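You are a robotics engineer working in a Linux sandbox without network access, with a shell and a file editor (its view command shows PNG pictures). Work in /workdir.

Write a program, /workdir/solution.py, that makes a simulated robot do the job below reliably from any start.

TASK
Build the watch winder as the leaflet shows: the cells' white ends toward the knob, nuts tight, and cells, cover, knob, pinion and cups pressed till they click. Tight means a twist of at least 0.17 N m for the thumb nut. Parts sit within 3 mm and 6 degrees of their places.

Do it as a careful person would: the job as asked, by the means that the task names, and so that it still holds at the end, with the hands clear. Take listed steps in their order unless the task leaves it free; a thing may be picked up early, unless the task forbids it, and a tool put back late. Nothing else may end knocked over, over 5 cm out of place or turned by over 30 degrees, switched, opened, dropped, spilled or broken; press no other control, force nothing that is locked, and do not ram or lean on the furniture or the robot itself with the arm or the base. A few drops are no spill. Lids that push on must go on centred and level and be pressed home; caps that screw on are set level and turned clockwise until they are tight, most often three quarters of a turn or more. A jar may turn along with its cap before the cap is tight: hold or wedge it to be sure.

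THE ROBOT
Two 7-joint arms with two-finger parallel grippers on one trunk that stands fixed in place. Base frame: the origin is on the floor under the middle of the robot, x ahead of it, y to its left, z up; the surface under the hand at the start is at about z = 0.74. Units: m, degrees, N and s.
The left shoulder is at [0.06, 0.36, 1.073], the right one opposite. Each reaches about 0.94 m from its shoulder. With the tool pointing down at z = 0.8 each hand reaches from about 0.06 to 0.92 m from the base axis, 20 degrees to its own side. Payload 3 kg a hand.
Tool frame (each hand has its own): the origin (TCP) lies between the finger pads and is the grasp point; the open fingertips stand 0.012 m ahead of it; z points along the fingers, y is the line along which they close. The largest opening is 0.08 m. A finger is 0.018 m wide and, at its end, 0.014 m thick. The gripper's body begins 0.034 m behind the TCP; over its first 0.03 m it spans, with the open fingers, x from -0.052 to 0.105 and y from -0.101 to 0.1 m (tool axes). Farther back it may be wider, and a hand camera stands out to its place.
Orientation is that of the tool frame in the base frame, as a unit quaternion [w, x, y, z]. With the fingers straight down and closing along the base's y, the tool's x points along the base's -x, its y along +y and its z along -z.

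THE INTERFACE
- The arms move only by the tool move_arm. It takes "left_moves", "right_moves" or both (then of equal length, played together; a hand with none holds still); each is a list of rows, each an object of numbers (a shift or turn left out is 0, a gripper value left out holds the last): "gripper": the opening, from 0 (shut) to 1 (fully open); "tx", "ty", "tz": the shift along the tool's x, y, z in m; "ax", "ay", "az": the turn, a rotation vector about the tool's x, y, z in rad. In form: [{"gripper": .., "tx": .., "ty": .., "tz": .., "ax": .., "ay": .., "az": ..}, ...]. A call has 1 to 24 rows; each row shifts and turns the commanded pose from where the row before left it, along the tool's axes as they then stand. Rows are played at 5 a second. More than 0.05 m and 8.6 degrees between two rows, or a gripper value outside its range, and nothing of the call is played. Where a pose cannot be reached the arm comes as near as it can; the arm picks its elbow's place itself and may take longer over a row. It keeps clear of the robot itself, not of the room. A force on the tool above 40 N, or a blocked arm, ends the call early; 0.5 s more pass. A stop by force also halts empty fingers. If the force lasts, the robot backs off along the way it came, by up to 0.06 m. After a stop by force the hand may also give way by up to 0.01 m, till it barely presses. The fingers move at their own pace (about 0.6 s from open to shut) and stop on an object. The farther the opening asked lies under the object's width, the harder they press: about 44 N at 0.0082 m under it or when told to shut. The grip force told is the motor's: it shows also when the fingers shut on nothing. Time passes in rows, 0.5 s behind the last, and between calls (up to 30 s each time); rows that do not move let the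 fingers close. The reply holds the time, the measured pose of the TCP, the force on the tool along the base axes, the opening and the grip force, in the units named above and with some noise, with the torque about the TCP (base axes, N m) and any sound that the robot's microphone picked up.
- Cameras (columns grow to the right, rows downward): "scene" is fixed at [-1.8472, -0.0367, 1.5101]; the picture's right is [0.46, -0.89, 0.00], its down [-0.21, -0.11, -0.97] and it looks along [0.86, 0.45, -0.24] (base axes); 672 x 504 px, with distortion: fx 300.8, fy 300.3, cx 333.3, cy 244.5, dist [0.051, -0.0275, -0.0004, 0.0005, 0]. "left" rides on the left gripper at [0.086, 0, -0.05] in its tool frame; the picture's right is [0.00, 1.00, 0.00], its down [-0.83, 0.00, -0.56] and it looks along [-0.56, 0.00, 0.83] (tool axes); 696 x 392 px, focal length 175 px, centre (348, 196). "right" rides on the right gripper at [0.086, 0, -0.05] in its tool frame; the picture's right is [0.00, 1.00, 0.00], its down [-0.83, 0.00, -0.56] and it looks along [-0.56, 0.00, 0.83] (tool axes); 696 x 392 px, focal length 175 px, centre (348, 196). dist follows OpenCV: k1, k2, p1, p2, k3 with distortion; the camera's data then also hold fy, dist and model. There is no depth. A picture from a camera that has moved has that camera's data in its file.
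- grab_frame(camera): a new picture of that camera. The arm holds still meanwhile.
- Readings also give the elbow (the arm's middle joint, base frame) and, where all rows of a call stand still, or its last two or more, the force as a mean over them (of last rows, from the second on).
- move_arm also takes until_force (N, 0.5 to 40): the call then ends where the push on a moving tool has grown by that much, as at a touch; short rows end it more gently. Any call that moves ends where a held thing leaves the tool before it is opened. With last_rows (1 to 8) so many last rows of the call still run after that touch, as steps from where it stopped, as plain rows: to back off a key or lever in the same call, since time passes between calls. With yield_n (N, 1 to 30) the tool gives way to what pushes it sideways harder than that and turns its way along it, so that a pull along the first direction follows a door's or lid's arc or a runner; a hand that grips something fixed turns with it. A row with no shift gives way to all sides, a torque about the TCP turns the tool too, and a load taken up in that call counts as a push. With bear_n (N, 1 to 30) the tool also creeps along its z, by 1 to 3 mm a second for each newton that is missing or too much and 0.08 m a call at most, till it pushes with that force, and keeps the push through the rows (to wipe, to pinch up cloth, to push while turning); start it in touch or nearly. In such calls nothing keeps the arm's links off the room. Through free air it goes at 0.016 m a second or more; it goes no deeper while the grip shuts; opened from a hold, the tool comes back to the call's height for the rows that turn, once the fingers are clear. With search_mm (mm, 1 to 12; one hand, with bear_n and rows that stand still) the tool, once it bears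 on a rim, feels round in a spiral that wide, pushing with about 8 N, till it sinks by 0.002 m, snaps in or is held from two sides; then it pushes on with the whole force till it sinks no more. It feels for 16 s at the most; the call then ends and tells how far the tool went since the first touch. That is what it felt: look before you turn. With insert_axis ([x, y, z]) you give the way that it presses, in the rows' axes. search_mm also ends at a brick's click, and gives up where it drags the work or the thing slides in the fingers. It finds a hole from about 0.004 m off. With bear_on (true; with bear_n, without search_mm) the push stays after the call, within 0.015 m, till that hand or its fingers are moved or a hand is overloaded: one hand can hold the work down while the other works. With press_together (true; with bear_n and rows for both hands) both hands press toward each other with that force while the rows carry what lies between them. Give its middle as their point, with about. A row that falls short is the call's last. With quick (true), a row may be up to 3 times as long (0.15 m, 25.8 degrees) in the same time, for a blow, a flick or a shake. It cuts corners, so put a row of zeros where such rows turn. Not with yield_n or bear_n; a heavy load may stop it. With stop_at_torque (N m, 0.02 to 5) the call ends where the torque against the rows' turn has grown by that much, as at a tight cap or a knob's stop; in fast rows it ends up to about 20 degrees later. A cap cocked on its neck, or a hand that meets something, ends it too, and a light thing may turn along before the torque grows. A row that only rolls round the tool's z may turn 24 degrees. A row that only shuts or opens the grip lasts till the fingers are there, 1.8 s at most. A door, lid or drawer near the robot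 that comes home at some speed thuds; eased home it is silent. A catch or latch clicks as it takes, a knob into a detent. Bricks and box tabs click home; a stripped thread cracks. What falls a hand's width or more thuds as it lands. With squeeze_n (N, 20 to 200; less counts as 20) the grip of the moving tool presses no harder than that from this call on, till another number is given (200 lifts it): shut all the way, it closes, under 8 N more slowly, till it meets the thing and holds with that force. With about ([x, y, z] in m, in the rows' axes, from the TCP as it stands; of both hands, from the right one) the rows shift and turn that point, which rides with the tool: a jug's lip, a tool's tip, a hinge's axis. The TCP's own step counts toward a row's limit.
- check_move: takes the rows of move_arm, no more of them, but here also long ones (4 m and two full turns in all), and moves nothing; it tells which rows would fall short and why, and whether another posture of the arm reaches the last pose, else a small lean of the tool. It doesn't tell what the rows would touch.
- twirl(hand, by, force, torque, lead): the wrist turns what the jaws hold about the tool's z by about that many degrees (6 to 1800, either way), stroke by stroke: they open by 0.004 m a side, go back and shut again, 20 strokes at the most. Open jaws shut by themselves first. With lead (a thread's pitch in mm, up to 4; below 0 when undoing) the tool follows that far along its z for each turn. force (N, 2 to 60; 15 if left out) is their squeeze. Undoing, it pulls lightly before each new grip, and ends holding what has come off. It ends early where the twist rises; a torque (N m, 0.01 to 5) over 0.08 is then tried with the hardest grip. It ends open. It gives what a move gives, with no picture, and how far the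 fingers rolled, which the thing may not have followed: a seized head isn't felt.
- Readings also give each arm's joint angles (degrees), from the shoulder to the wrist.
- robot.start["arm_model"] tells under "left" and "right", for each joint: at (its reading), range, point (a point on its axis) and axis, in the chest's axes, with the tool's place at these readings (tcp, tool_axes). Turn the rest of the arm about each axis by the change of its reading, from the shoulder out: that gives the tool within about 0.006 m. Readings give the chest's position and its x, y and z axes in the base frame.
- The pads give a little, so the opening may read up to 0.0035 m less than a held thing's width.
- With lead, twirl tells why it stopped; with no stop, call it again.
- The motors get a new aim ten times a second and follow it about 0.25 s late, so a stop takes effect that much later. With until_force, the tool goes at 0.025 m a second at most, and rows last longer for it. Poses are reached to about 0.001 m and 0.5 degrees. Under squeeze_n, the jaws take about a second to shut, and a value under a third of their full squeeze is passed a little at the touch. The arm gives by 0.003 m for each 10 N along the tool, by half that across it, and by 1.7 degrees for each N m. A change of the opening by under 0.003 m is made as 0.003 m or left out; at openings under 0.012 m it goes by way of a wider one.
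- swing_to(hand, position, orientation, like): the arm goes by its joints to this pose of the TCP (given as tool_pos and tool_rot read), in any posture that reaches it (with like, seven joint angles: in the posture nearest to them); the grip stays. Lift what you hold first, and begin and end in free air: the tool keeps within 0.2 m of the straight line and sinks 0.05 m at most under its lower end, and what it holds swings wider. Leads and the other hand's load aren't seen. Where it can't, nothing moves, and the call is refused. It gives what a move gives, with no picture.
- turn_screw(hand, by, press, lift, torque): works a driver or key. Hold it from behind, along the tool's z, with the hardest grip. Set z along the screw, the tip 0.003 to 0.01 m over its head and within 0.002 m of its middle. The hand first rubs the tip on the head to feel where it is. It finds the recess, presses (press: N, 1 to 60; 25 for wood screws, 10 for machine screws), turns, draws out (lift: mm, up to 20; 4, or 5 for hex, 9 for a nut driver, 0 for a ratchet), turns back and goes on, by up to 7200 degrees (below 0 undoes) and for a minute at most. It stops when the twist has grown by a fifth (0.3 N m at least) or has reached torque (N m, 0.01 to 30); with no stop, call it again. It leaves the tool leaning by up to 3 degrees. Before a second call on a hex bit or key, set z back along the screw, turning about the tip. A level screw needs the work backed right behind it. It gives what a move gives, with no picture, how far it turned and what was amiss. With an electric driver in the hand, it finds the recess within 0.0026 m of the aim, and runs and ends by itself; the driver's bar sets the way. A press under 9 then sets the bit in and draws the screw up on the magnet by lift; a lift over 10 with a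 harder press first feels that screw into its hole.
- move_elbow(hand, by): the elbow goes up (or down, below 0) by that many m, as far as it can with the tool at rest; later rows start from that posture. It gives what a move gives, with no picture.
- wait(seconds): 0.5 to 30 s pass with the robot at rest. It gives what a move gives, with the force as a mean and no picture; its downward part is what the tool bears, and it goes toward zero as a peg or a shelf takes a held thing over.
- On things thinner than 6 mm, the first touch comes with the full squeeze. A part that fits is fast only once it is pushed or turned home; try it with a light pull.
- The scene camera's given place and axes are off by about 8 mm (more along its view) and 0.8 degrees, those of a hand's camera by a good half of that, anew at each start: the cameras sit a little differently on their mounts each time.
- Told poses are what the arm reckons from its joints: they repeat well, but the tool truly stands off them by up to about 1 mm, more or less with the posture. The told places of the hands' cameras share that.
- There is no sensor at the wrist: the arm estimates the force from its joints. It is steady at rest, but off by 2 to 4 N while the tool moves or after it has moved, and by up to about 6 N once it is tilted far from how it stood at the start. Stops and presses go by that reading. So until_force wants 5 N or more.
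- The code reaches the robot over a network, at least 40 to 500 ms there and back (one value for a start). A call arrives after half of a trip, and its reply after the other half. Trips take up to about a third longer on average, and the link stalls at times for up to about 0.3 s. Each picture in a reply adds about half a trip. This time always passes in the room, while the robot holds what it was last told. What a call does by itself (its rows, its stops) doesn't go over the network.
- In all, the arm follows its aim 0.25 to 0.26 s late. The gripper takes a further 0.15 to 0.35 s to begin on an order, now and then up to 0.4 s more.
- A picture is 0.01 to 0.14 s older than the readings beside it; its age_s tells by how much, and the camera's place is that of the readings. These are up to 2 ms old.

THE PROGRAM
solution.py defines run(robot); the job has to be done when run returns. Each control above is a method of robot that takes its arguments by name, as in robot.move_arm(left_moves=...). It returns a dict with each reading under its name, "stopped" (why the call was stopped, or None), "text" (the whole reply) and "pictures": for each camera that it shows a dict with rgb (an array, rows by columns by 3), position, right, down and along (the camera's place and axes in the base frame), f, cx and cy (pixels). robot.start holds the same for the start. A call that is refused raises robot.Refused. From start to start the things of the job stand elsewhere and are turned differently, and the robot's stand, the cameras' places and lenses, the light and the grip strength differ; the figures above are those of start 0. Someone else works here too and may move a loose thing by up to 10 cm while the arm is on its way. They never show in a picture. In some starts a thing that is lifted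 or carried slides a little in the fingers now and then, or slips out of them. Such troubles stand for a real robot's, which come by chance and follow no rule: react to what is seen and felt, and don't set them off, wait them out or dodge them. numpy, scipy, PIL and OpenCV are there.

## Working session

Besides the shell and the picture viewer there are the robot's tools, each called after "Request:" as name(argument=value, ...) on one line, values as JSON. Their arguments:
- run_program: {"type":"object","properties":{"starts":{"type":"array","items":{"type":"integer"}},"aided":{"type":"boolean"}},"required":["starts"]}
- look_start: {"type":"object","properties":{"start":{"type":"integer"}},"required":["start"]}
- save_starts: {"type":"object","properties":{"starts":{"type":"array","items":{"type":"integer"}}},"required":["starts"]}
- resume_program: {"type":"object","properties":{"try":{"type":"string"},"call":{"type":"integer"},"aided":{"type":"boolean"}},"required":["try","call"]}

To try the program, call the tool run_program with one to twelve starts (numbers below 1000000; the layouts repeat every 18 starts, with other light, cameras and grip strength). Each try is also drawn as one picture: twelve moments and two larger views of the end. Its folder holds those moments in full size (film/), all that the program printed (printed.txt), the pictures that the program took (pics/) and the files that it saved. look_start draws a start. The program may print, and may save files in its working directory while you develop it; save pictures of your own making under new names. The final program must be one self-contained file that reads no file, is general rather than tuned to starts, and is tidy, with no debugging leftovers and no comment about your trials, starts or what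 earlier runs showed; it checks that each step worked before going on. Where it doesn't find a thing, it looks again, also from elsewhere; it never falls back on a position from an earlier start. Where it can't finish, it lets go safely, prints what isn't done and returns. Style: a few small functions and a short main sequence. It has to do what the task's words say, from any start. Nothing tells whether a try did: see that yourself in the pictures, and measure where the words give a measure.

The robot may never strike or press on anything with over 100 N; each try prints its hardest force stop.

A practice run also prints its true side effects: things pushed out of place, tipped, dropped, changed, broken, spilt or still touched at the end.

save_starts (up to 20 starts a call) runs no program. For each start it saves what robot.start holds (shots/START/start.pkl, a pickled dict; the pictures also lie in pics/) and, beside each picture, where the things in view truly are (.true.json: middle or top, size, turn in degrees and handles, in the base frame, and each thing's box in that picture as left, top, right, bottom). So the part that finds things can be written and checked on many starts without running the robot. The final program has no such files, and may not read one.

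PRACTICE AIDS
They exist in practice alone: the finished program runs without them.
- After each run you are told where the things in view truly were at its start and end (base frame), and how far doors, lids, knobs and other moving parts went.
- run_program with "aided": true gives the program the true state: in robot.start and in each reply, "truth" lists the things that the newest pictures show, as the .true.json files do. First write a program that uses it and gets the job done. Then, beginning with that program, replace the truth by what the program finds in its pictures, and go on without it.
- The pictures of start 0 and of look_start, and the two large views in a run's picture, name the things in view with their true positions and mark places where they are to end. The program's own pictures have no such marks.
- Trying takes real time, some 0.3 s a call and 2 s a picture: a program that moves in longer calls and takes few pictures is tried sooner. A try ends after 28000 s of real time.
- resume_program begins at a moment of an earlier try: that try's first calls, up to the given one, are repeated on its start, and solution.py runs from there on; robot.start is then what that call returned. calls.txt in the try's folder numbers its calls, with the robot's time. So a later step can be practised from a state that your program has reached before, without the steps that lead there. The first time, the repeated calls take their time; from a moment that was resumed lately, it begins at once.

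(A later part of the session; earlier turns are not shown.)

```bash
cd /workdir; wc -l src/*.py; cat src/a_geometry.py src/b_parts.py
```

```text
  119 src/a_geometry.py
  136 src/b_parts.py
  109 src/c_edges.py
  109 src/c_search.py
  103 src/d_arm.py
  138 src/e_bench.py
  130 src/f_plans.py
  844 total
"""Builds the watch winder in the order of its leaflet, guided by the hand cameras, force and sound."""
import itertools
from dataclasses import dataclass
from functools import lru_cache

import cv2
import numpy as np
from scipy.ndimage import gaussian_filter1d, median_filter
from scipy.spatial import cKDTree
from scipy.spatial.transform import Rotation
from scipy.stats import siegelslopes

MM = 0.001
TABLE = 0.74
DOWN = np.diag([-1.0, 1.0, -1.0])


class Trouble(Exception):
    """A step did not work."""


# ---------------------------------------------------------------- poses and solids

def pose(position=(0, 0, 0), yaw=0.0, turn=None):
    """A 4 x 4 pose from a position and a yaw in degrees, or a rotation matrix."""
    result = np.eye(4)
    result[:3, :3] = Rotation.from_euler("z", yaw, degrees=True).as_matrix() if turn is None else turn
    result[:3, 3] = position
    return result


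def carry(frame, points):
    return np.asarray(points) @ frame[:3, :3].T + frame[:3, 3]


def yaw_of(frame):
    return np.degrees(np.arctan2(frame[1, 0] - frame[0, 1], frame[0, 0] + frame[1, 1]))


def raised(frame, height):
    return pose((0, 0, height)) @ frame


def apart(first, second):
    """The level distance between two poses."""
    return np.linalg.norm((first - second)[:2, 3])


def wrap(angle, period=360):
    return (angle + period / 2) % period - period / 2


def unit(vectors):
    return vectors / np.maximum(np.linalg.norm(vectors, axis=-1, keepdims=True), 1e-12)


class Solid:
    """A convex solid between two rings of corners (mm), with points along its edges.

    `edges` says which of them a camera can make out: l(ow ring), h(igh ring), s(ides).
    """

    def __init__(self, low, high, edges="lhs"):
        low, high = np.array(low, float) * MM, np.array(high, float) * MM
        self.corners = np.vstack([low, high])
        along = np.roll(low, -1, 0) - low
        top = unit(np.cross(along[0], along[1]))
        sides = unit(np.cross(along, high - low))
        self.normals = np.vstack([sides, -top, top])
        self.offsets = (self.normals * np.vstack([low, low[0], high[0]])).sum(1)
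        rows = []
        for i in range(len(low)):
            lines = {"l": (low[i - 1], low[i], -top, True), "h": (high[i - 1], high[i], top, True),
                     "s": (low[i], high[i], sides[i], len(low) < 8)}
            for start, end, face, sharp in (lines[key] for key in edges):
                count = int(np.clip(np.linalg.norm(end - start) / (2 * MM), 1, 60))
                rows += [[*(start + (end - start) * (k + 0.5) / count), *unit(end - start), *sides[i - 1], *face, sharp]
                         for k in range(count)]
        self.edges = np.array(rows).reshape(-1, 13)
        lines = zip([*low, *high, *low], [*np.roll(low, 1, 0), *np.roll(high, 1, 0), *high])
        self.cloud = np.vstack([np.linspace(a, b, int(np.linalg.norm(b - a) / (10 * MM)) + 1, False) for a, b in lines])

    def holds(self, points, margin):
        return (points @ self.normals.T < self.offsets + margin).all(-1)

    def hides(self, points, eye):
        """Whether the lines from the points to the eye pass through the solid."""
        gap = self.offsets - 0.15 * MM - points @ self.normals.T
        rate = (eye - points) @ self.normals.T
        reach = gap / np.where(abs(rate) < 1e-12, 1e-12, rate)
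        enter = np.where(rate < 0, reach, 0).max(1)
        leave = np.where(rate >= 0, reach, 1).min(1)
        return enter < leave


def box(length, width, z0, z1, x=0, y=0, edges="lhs"):
    ring = [(x + a * length / 2, y + b * width / 2) for a, b in ((1, -1), (1, 1), (-1, 1), (-1, -1))]
    return Solid([(*c, z0) for c in ring], [(*c, z1) for c in ring], edges)


def circle(diameter):
    angles = np.linspace(0, 2 * np.pi, 40 if diameter > 20 else 24, endpoint=False)
    return np.stack([np.cos(angles), np.sin(angles)], 1) * diameter / 2


def disc(diameter, z0, z1, x=0, y=0, edges="lhs"):
    ring = circle(diameter) + (x, y)
    return Solid([(*c, z0) for c in ring], [(*c, z1) for c in ring], edges)


def mark(diameter, z, x=0):
    """The rim of a hole or dial in a top face."""
    return disc(diameter, z - 0.01, z, x, edges="h")


def rod(diameter, x0, x1):
    """A cylinder that lies along x."""
    ring = circle(diameter) + (0, diameter / 2)
    return Solid([(x0, *c) for c in ring], [(x1, *c) for c in ring])


# ---------------------------------------------------------------- the things of the job

@dataclass(eq=False)
class Kind:
    """A shape, its colours from above, the turn after which it repeats (0: round) and the TCP's height in a grasp."""

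    name: str
    solids: list
    patches: list = ()
    period: int = 0
    grip: float = 0
    shiny: bool = False

    def __post_init__(self):
        self.edges = np.vstack([solid.edges for solid in self.solids])
        self.corners = np.vstack([solid.corners for solid in self.solids])
        self.cloud = np.vstack([solid.cloud for solid in self.solids])
        self.size = np.linalg.norm(self.corners, axis=1).max()
        self.height = self.corners[:, 2].max()
        self.round = bool(self.patches) and len(self.patches[0][1].corners) > 8

    def width(self, axis):
        """The width that fingers meet when they close along the axis."""
        return max(np.ptp(solid.corners @ axis) for solid in self.solids if solid.corners[:, 2].max() > (self.grip - 12) * MM)


@dataclass(eq=False)
class Thing:
    kind: Kind
    pose: np.ndarray

    @property
    def place(self):
        return self.pose[:3, 3]

    def hides(self, points, eye):
        inverse = np.linalg.inv(self.pose)
        points, eye = carry(inverse, points), carry(inverse, eye)
        hidden = np.zeros(len(points), bool)
        if (np.linalg.norm(np.cross(unit(eye - points), eye), axis=1) < self.kind.size).any():
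            for solid in self.kind.solids:
                hidden |= solid.hides(points, eye)
        return hidden

    def touches(self, other, margin):
        if np.linalg.norm(self.place - other.place) > self.kind.size + other.kind.size + margin:
            return False
        for outer, inner in ((self, other), (other, self)):
            points = carry(np.linalg.inv(outer.pose) @ inner.pose, inner.kind.cloud)
            points = points[np.linalg.norm(points, axis=1) < outer.kind.size + margin]
            if len(points) and any(solid.holds(points, margin).any() for solid in outer.kind.solids):
                return True
        return False


@lru_cache
def hand_shape(opening, camera=False):
    """The gripper in the tool's frame, at an opening in whole mm."""
    solids = [box(70, 210, -100, -33, edges="")] + [box(162, 54, -100, -33, 27, edges="")] * camera
    for side in (1, -1):
        rings = [[(x * wide, side * opening / 2 + (side + y) * thick / 2, z) for x, y in ((1, -1), (1, 1), (-1, 1), (-1, -1))]
                 for wide, thick, z in ((13, 30, -34), (10, 15, 13))]
        solids.append(Solid(*rings, edges=""))
    return Kind("hand", solids)


def mirrored(make):
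    return [make(side) for side in (1, -1)]


# Colours beside the table's, as logarithms: red over green, green over blue, lightness.
DARK, BLACK, STEEL, CREAM = (0.15, 0.1, -0.9), (0.1, 0.1, -1.2), (0.14, 0.11, 0.15), (0.17, 0.18, 0.3)
GOLD, BROWN, WOOD, WINE = (0.35, 0.82, -0.15), (0.48, 0.34, -0.53), (0.4, 0.48, -0.1), (0.68, 0.04, -0.86)
RED, GREEN, BLUE = (0.95, 0.27, -0.3), (-0.38, 0.4, -0.36), (0.0, -0.15, -0.25)

BASE = Kind("base", [box(223.9, 110, 3.7, 21.7),
                     *mirrored(lambda s: disc(6, 22, 70, 98 * s, 20, "")),
                     *mirrored(lambda s: disc(14, 22, 36, 52 * s, 20, "")),
                     *mirrored(lambda s: disc(6, 36, 58, 52 * s, 20, "")),
                     *mirrored(lambda s: disc(6, 22, 45, 17.5 * s, 20, "")),
                     *mirrored(lambda s: box(4, 21, 22, 36, 57 * s, -38, "")),
                     box(6, 21, 22, 36, 0, -38, ""), box(110, 21, 22, 24, 0, -38, ""), disc(6, 22, 32, 86, -38, "")],
            [(DARK, box(224, 110, 0, 22)), ((0.1, 0.1, -0.2), box(116, 21, 0, 22, 0, -38))], 360, 24)
CELL = Kind("cell", [rod(13.7, -24.5, 12.5), rod(13.7, 12.5, 24.3)],
            [(GREEN, box(49, 14, 0, 8)), (CREAM, box(12, 14, 0, 8, 18.5))], 360, 13)
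COVER = Kind("cover", [box(124.8, 28.3, 0, 20.3)], [(BROWN, box(125, 28, 0, 20))], 180, 20)
KNOB = Kind("knob", [disc(24, 0, 12), disc(22, 12, 16, edges="h")], [(STEEL, disc(23, 0, 16))], 0, 18, shiny=True)
MOTOR = Kind("motor", [box(20, 24, 0, 23, edges=""), box(20, 24, 23, 25, edges="h"), disc(3, 25, 38, edges="")],
             [(RED, box(20, 24, 0, 25))], 180, 30)
PINION = Kind("pinion", [disc(16.4, 0, 8), disc(12, 8, 14, edges="hs"), mark(3, 14)], [(RED, disc(16, 0, 10))], 0, 13.5)
SMALL_GEAR = Kind("small gear", [disc(20, 0, 5), disc(12, 5, 13, edges="hs"), mark(4, 13)],
                  [(CREAM, disc(18, 0, 9)), ((0.15, 0.15, -0.2), disc(4, 0, 9))], 0, 18)
LARGE_GEAR = Kind("large gear", [disc(48.6, 0, 5), disc(15.3, 5, 23, edges="s"), disc(9.6, 23, 32, edges="hs")],
                  [(GOLD, disc(48, 0, 5))], 0, 22)
SPACER = Kind("spacer", [disc(16, 0, 29), mark(7.7, 29)], [(STEEL, disc(16, 0, 29)), (BLACK, disc(7.7, 0, 29))], 0, 27)
BRIDGE = Kind("bridge", [box(215.8, 31.7, 0, 6), box(60.4, 18.4, 5.99, 6, edges="h"),
                         *mirrored(lambda s: mark(7.4, 6, 98 * s)), *mirrored(lambda s: mark(17.7, 6, 52 * s))],
              [(GOLD, box(216, 32, 0, 20)), (BROWN, box(60, 18, 0, 20))], 180, 10)
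NUT = Kind("thumb nut", [disc(23.8, 4, 13), disc(12, 0, 4, edges=""), mark(6.2, 13)],
           [(GOLD, disc(24, 0, 13)), (DARK, disc(6, 0, 13))], 0, 14)
CUP = Kind("cup", [disc(57.8, 2, 27), mark(53, 27)], [(WINE, disc(58, 0, 20))], 0, 24)
WATCH = [disc(51.7, 0, 23), disc(44, 23, 26, edges=""), disc(38, 26, 37, edges="h"), mark(34.4, 37)]
GOLD_WATCH = Kind("gold watch", WATCH, [((0.2, 0.35, 0.05), disc(50, 0, 33)), (CREAM, disc(33, 0, 33))], 360, 30)
SILVER_WATCH = Kind("silver watch", WATCH, [((0.17, 0.18, 0), disc(50, 0, 35)), (BLUE, disc(33, 0, 35))], 360, 30)
CELL_REST = Kind("cell rest", [box(132, 28, 0, 7.8), box(128, 26, 7.8, 15, edges="")], [(WOOD, box(132, 28, 0, 8))], 180)
BRIDGE_REST = Kind("bridge rest", [box(162, 50, 0, 5), *mirrored(lambda s: box(14, 58, 0, 14, 72 * s))])
LEAFLET = Kind("leaflet", [Solid([(193, -218, 0), (193, 218, 0), (0, 218, 0), (0, -218, 0)],
                                 [(97, -218, 265), (97, 218, 265), (96, 218, 265), (96, -218, 265)])])
PARTS = [BRIDGE, COVER, CUP, LARGE_GEAR, GOLD_WATCH, SILVER_WATCH, CELL, MOTOR, NUT, PINION, SPACER, SMALL_GEAR, KNOB]


@dataclass(eq=False)
class Seat:
    """A part's place on the base (mm), the depth of its guide, and the height of the face that is pressed till it clicks."""

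    kind: Kind
    place: tuple
    guide: float
    click: float = 0

    def on(self, base):
        return base @ pose(np.array(self.place) * MM)


SEATS = [*mirrored(lambda s: Seat(CELL, (29 * s, -38, 25), 10, 39)),
         Seat(KNOB, (86, -38, 22), 11, 38), Seat(COVER, (0, -38, 22), 17, 43),
         Seat(MOTOR, (0, 20, 8), 14), Seat(PINION, (0, 20, 35), 11, 49),
         *mirrored(lambda s: Seat(SMALL_GEAR, (17.5 * s, 20, 36), 9.5)),
         *mirrored(lambda s: Seat(LARGE_GEAR, (52 * s, 20, 36), 22.5)),
         *mirrored(lambda s: Seat(SPACER, (98 * s, 20, 22), 47.5)),
         Seat(BRIDGE, (0, 20, 51), 19),
         *mirrored(lambda s: Seat(NUT, (98 * s, 20, 57), 13)),
         *mirrored(lambda s: Seat(CUP, (52 * s, 20, 59), 9, 71)),
         Seat(GOLD_WATCH, (-52, 20, 71), 15), Seat(SILVER_WATCH, (52, 20, 71), 15)]
```

```bash
cd /workdir; cat src/c_edges.py src/c_search.py
```

```text
# ---------------------------------------------------------------- measuring by edges

class View:
    """A picture of a hand camera, with the hand as it stood."""

    def __init__(self, picture, arm):
        axes = np.stack([picture[key] for key in ("right", "down", "along")], 1)
        self.told = pose(picture["position"], turn=Rotation.from_matrix(axes).as_matrix())
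        self.lens = np.array([[picture["f"], 0, picture["cx"] - 0.5], [0, picture["f"], picture["cy"] - 0.5], [0, 0, 1]])
        self.image = picture["rgb"]
        self.arm, self.tool = arm, arm.tool
        self.hand = Thing(hand_shape(round(arm.opening / MM)), arm.tool)

    @property
    def camera(self):
        return self.told @ self.arm.mount

    def project(self, points):
        local = carry(np.linalg.inv(self.camera), points) @ self.lens.T
        return local[..., :2] / np.maximum(local[..., 2:], 1e-6)

    def frames(self, pixels, margin=4):
        return ((pixels > margin) & (pixels < np.array(self.image.shape[1::-1]) - 1 - margin)).all(-1)


def sample(image, pixels):
    pixels = np.clip(pixels, -9, 9999).astype(np.float32)
    return np.float32(cv2.remap(image, pixels[..., 0], pixels[..., 1], cv2.INTER_LINEAR, borderMode=cv2.BORDER_REPLICATE))


def outline(thing, view, blockers):
    """The edge points of a thing that the view shows, their pixels and the edges' normals there."""
    eye = view.camera[:3, 3]
    edges = thing.kind.edges
    sight = carry(np.linalg.inv(thing.pose), eye) - edges[:, :3]
    first, second = (sight * edges[:, 6:9]).sum(1) > 0, (sight * edges[:, 9:12]).sum(1) > 0
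    edges = edges[(first ^ second) | (first & second & (edges[:, 12] > 0))]
    points, along = carry(thing.pose, edges[:, :3]), edges[:, 3:6] @ thing.pose[:3, :3].T
    seen = view.frames(view.project(points))
    for other in {thing, view.hand, *blockers}:
        seen[seen] = ~other.hides(points[seen], eye)
    pixels = view.project(points[seen])
    normals = unit(view.project(points[seen] + along[seen] * 1e-4) - pixels) @ np.array([[0, -1], [1, 0]])
    return points[seen], pixels, normals


def edge_offsets(view, pixels, normals, reach):
    """How far along each normal the picture's nearest strong edge lies, and how clear it is."""
    steps = np.arange(-reach - 1, reach + 1.01, 0.25)
    lines = pixels[:, None] + normals[:, None] * steps[:, None]
    profile = sum(sample(view.image, lines + side * normals[:, None, ::-1] * (1, -1)) for side in (-0.8, 0, 0.8)) / 3
    slope = cv2.GaussianBlur(np.linalg.norm(profile[:, 6:] - profile[:, :-6], axis=2), (7, 1), 1.5)
    before, here, after, steps = slope[:, :-2], slope[:, 1:-1], slope[:, 2:], steps[4:-4]
    peaks = here * (here >= before) * (here > after)
    best = np.arange(len(pixels)), (peaks * np.exp(-0.5 * (steps / reach) ** 2)).argmax(1)
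    shift = (before - after)[best] / np.minimum(2 * (before - 2 * here + after)[best], -1e-6)
    return steps[best[1]] + 0.25 * np.clip(shift, -1, 1), np.clip((peaks[best] - 5) / 20, 0, 1)


def twist(step):
    return pose(step[:3], turn=Rotation.from_rotvec(step[3:]).as_matrix())


def edge_equations(thing, view, blockers, reach):
    """Per edge point: its offset, its clarity and how a twist of the thing or the camera moves it."""
    points, pixels, normals = outline(thing, view, blockers)
    if len(points) == 0:
        return np.zeros((0, 14))
    local = carry(np.linalg.inv(view.camera), points)
    lean = (normals * local[:, :2]).sum(1) / local[:, 2]
    by_camera = np.column_stack([normals, -lean]) * view.lens[0, 0] / local[:, 2:]
    by_thing = by_camera @ view.camera[:3, :3].T @ thing.pose[:3, :3]
    own = carry(np.linalg.inv(thing.pose), points)
    return np.column_stack([*edge_offsets(view, pixels, normals, reach), by_thing, np.cross(own, by_thing),
                            -by_camera, -np.cross(local, by_camera)])


def refine(things, views, play, blockers=(), reaches=(3, 2, 1.5), mount_play=(0, 0, 0, 0, 0, 0)):
    """Fits the things' poses, and on request the camera's mount, to the edges in the views.

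    The plays are the expected errors in mm and degrees. Returns the share of edges that agree.
    """
    scale = np.tile(np.repeat([MM, np.pi / 180], 3), len(things) + 1) * np.concatenate([play] * len(things) + [mount_play])
    moved, agreement = np.zeros(len(scale)), 0.0
    for reach in reaches:
        blocks = [np.vstack([edge_equations(thing, view, blockers, reach) for view in views]) for thing in things]
        offsets, clarity = np.vstack(blocks)[:, :2].T
        if len(offsets) < 10:
            return 0.0
        rows = np.vstack([np.hstack([np.kron(np.eye(len(things))[i], block[:, 2:8]), block[:, 8:]])
                          for i, block in enumerate(blocks)]) * scale
        step = np.zeros(len(scale))
        for width in reach * np.array([0.6, 0.4, 0.3, 0.25, 0.25, 0.25]):
            weights = clarity / (1 + ((rows @ step - offsets) / width) ** 2)
            step = np.linalg.solve(rows.T @ (rows * weights[:, None]) + np.eye(len(scale)), rows.T @ (weights * offsets) - moved)
        moved += step
        *shifts, mount_shift = (step * scale).reshape(-1, 6)
        for thing, shift in zip(things, shifts):
            thing.pose = thing.pose @ twist(shift)
        views[0].arm.mount = views[0].arm.mount @ twist(mount_shift)
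        agreement = np.mean(clarity * (abs(rows @ step - offsets) < 0.8))
    return agreement


def measure(thing, views, blockers=(), reaches=(4, 2, 1.5)):
    """Fits the place of a thing that stands level at a known height."""
    return refine([thing], views, (3, 3, 0, 0, 0, 0 if thing.kind.round else 4), blockers, reaches)


# ---------------------------------------------------------------- finding by colour

class Chart:
    """Views laid over each other as if seen from straight above, in colours relative to the table's."""

    def __init__(self, views, table=None, screens=(), low=(0.24, -0.72), high=(1.2, 0.64)):
        self.views, self.low, self.high = views, np.array(low), np.array(high)
        self.layers = [weighted_colours(view, table, screens) for view in views]

    def colours(self, height, grid):
        plane = np.array([[grid, 0, self.low[0]], [0, grid, self.low[1]], [0, 0, TABLE + height], [0, 0, 1]])
        total = sum(cv2.warpPerspective(layer, view.lens @ np.linalg.inv(view.camera)[:3] @ plane,
                                        np.int32((self.high - self.low) / grid), flags=cv2.INTER_LINEAR | cv2.WARP_INVERSE_MAP)
                    for view, layer in zip(self.views, self.layers))
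        return total[..., :3] / (total[..., 3:] + 1e-12), total[..., 3] > 0

    def table(self, grid=3 * MM):
        """The outline of the table top, and the leaflet: it stands where the bare top ends nearest."""
        colours, seen = self.colours(0, grid)
        bare = cv2.morphologyEx(np.uint8(seen & (np.linalg.norm(colours[..., :2], axis=2) < 0.14)), cv2.MORPH_OPEN, np.ones((5, 5)))
        rim = max(cv2.findContours(bare, cv2.RETR_EXTERNAL, cv2.CHAIN_APPROX_NONE)[0], key=cv2.contourArea)[:, 0]
        ends = np.array([(rim[rim[:, 1] == row, 0].max(), row) for row in np.unique(rim[:, 1])]) * grid + self.low
        rows = int(0.42 / grid)
        foot = ends[np.convolve(ends[:, 0], np.ones(rows), "valid").argmin():][:rows]
        slope, offset = siegelslopes(foot[:, 0], foot[:, 1])
        middle = np.mean(np.percentile(ends[abs(ends[:, 0] - offset - slope * ends[:, 1]) < 2 * grid, 1], (5, 95)))
        leaflet = Thing(LEAFLET, pose((offset + slope * middle, middle, TABLE), -np.degrees(np.arctan(slope))))
        corners = cv2.boxPoints(cv2.minAreaRect(rim)) * grid + self.low
        return Solid(*[np.insert(corners, 2, z, 1) / MM for z in (0, 2)], edges=""), leaflet

    def matches(self, kind, claimed, count):
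        """The best places for a kind on the table outside the claimed things, as scores and things."""
        grid = 1.5 * MM if kind.round else np.clip(kind.size / 20, 3 * MM, 5 * MM)
        height = kind.patches[0][1].corners[-1, 2]
        stress = np.float32([1, 1, 0.1 if kind.shiny else 0.5])
        colours = self.colours(height, grid)[0] * stress
        planes, energy = cv2.split(colours), (colours ** 2).sum(2)
        best, turn = np.zeros((2, *energy.shape), np.float32)
        for yaw in np.arange(0, 1 if kind.round else kind.period, np.degrees(2 * grid / kind.size)):
            paint, mask = template(kind, yaw, grid)
            paint = paint * stress
            overlap = sum(cv2.filter2D(plane, -1, paint[..., c]) for c, plane in enumerate(planes))
            score = 2 * overlap / ((paint ** 2).sum() + cv2.filter2D(energy, -1, mask))
            turn[score > best], best = yaw, np.maximum(best, score)
        for _ in range(count):
            for thing in claimed:
                hull = cv2.convexHull(np.int32((carry(thing.pose, thing.kind.corners)[:, :2] - self.low) / grid))
                cv2.polylines(cv2.fillConvexPoly(best, hull, 0), [hull], True, 0, int(np.ptp(kind.corners[:, 1]) * 0.8 / grid))
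            row, column = np.unravel_index(best.argmax(), best.shape)
            place = *(self.low + grid * np.array([column, row])), TABLE + max(0, height - kind.height)
            claimed = [Thing(kind, pose(place, turn[row, column]))]
            yield best[row, column], claimed[0]

    def find(self, kind, claimed, count):
        """Up to so many things of a kind that match by their colours and by their edges."""
        rated = []
        for score, thing in list(self.matches(kind, claimed, count + 4)):
            views = sorted(self.views, key=lambda view: np.linalg.norm(view.camera[:3, 3] - thing.place)
                           - view.frames(view.project(thing.place), 20))
            views = [view for view in views[:2] if view.arm is views[0].arm]
            rated.append((score * measure(thing, views, reaches=(5, 3, 2, 1.5)), thing))
        return [thing for rating, thing in sorted(rated, key=lambda pair: -pair[0])[:count] if rating > 0.25]


def weighted_colours(view, table, screens):
    """A view's colours times their weights, and the weights: highest straight under the camera."""
    eye = view.camera[:3, 3]
    pixels = np.indices(view.image.shape[:2])[::-1].transpose(1, 2, 0)
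    rays = unit(np.insert(pixels, 2, 1, 2) @ (view.camera[:3, :3] @ np.linalg.inv(view.lens)).T)
    weight = np.float32(np.clip(-rays[..., 2], 0, 1) ** 10 / (eye[2] - TABLE) ** 2)
    if table:
        weight *= table.holds(eye + rays * (TABLE - eye[2]) / np.minimum(rays[..., 2:], -0.01), -12 * MM)
    for thing in (view.hand, *screens):
        for solid in thing.kind.solids:
            points = carry(thing.pose, solid.cloud)
            points = points[(points - eye) @ view.camera[:3, 2] > 0.01]
            if len(points):
                cv2.fillConvexPoly(weight, cv2.convexHull(np.int32(view.project(points))), 0)
    spots = view.project(list(itertools.product(np.arange(0.5, 0.85, 0.01), np.arange(-0.55, 0.5, 0.01), [TABLE])))
    spots = spots[np.argsort(-sample(weight, spots[None])[0] * view.frames(spots))[:1200]]
    colours = np.log(np.float32(view.image) + 8)
    colours -= np.median(sample(colours, spots[None])[0], 0)
    return np.dstack([colours @ np.float32([[1, 0, 1 / 3], [-1, 1, 1 / 3], [0, -1, 1 / 3]]) * weight[..., None], weight])


def template(kind, yaw, grid):
    """A kind's colours from above, and a mask of it with a narrow rim."""
    half = int(kind.size / grid) + 5
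    paint = np.zeros((8 * half + 4, 8 * half + 4, 4), np.float32)
    for colour, solid in kind.patches:
        corners = carry(pose(yaw=yaw), solid.corners)[:, :2] / grid * 4 + 4 * half + 1.5
        cv2.fillConvexPoly(paint, cv2.convexHull(np.int32(corners * 16)), (*colour, 1), shift=4)
    paint = cv2.resize(paint, None, fx=0.25, fy=0.25, interpolation=cv2.INTER_AREA)
    return paint[..., :3], np.float32(cv2.distanceTransform(np.uint8(paint[..., 3] < 0.5), cv2.DIST_L2, 3) <= 4)


def turn_to_crown(watch, views):
    """Sets a watch's x toward its crown: the hands tell roughly where that is, the hour marks exactly."""
    angles, hands, marks = np.radians(np.arange(360)), 0, 0
    spokes = np.stack([np.cos(angles), np.sin(angles), 0 * angles], 1)
    for view in views:
        grey = sample(view.image, view.project(carry(watch.pose, np.arange(3, 16)[:, None, None] * MM * spokes + (0, 0, 37 * MM)))).sum(2)
        contrast = abs(grey - median_filter(grey, (1, 91), mode="wrap"))
        hands += np.roll(contrast[:10].mean(0), -33) + np.roll(contrast[:6].mean(0), -148)
        marks += contrast[10:].mean(0) @ np.exp(12j * angles)
    rough = gaussian_filter1d(hands, 4, mode="wrap").argmax()
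    watch.pose = watch.pose @ pose(yaw=rough + wrap(np.angle(marks, deg=True) / 12 - rough, 30))
```

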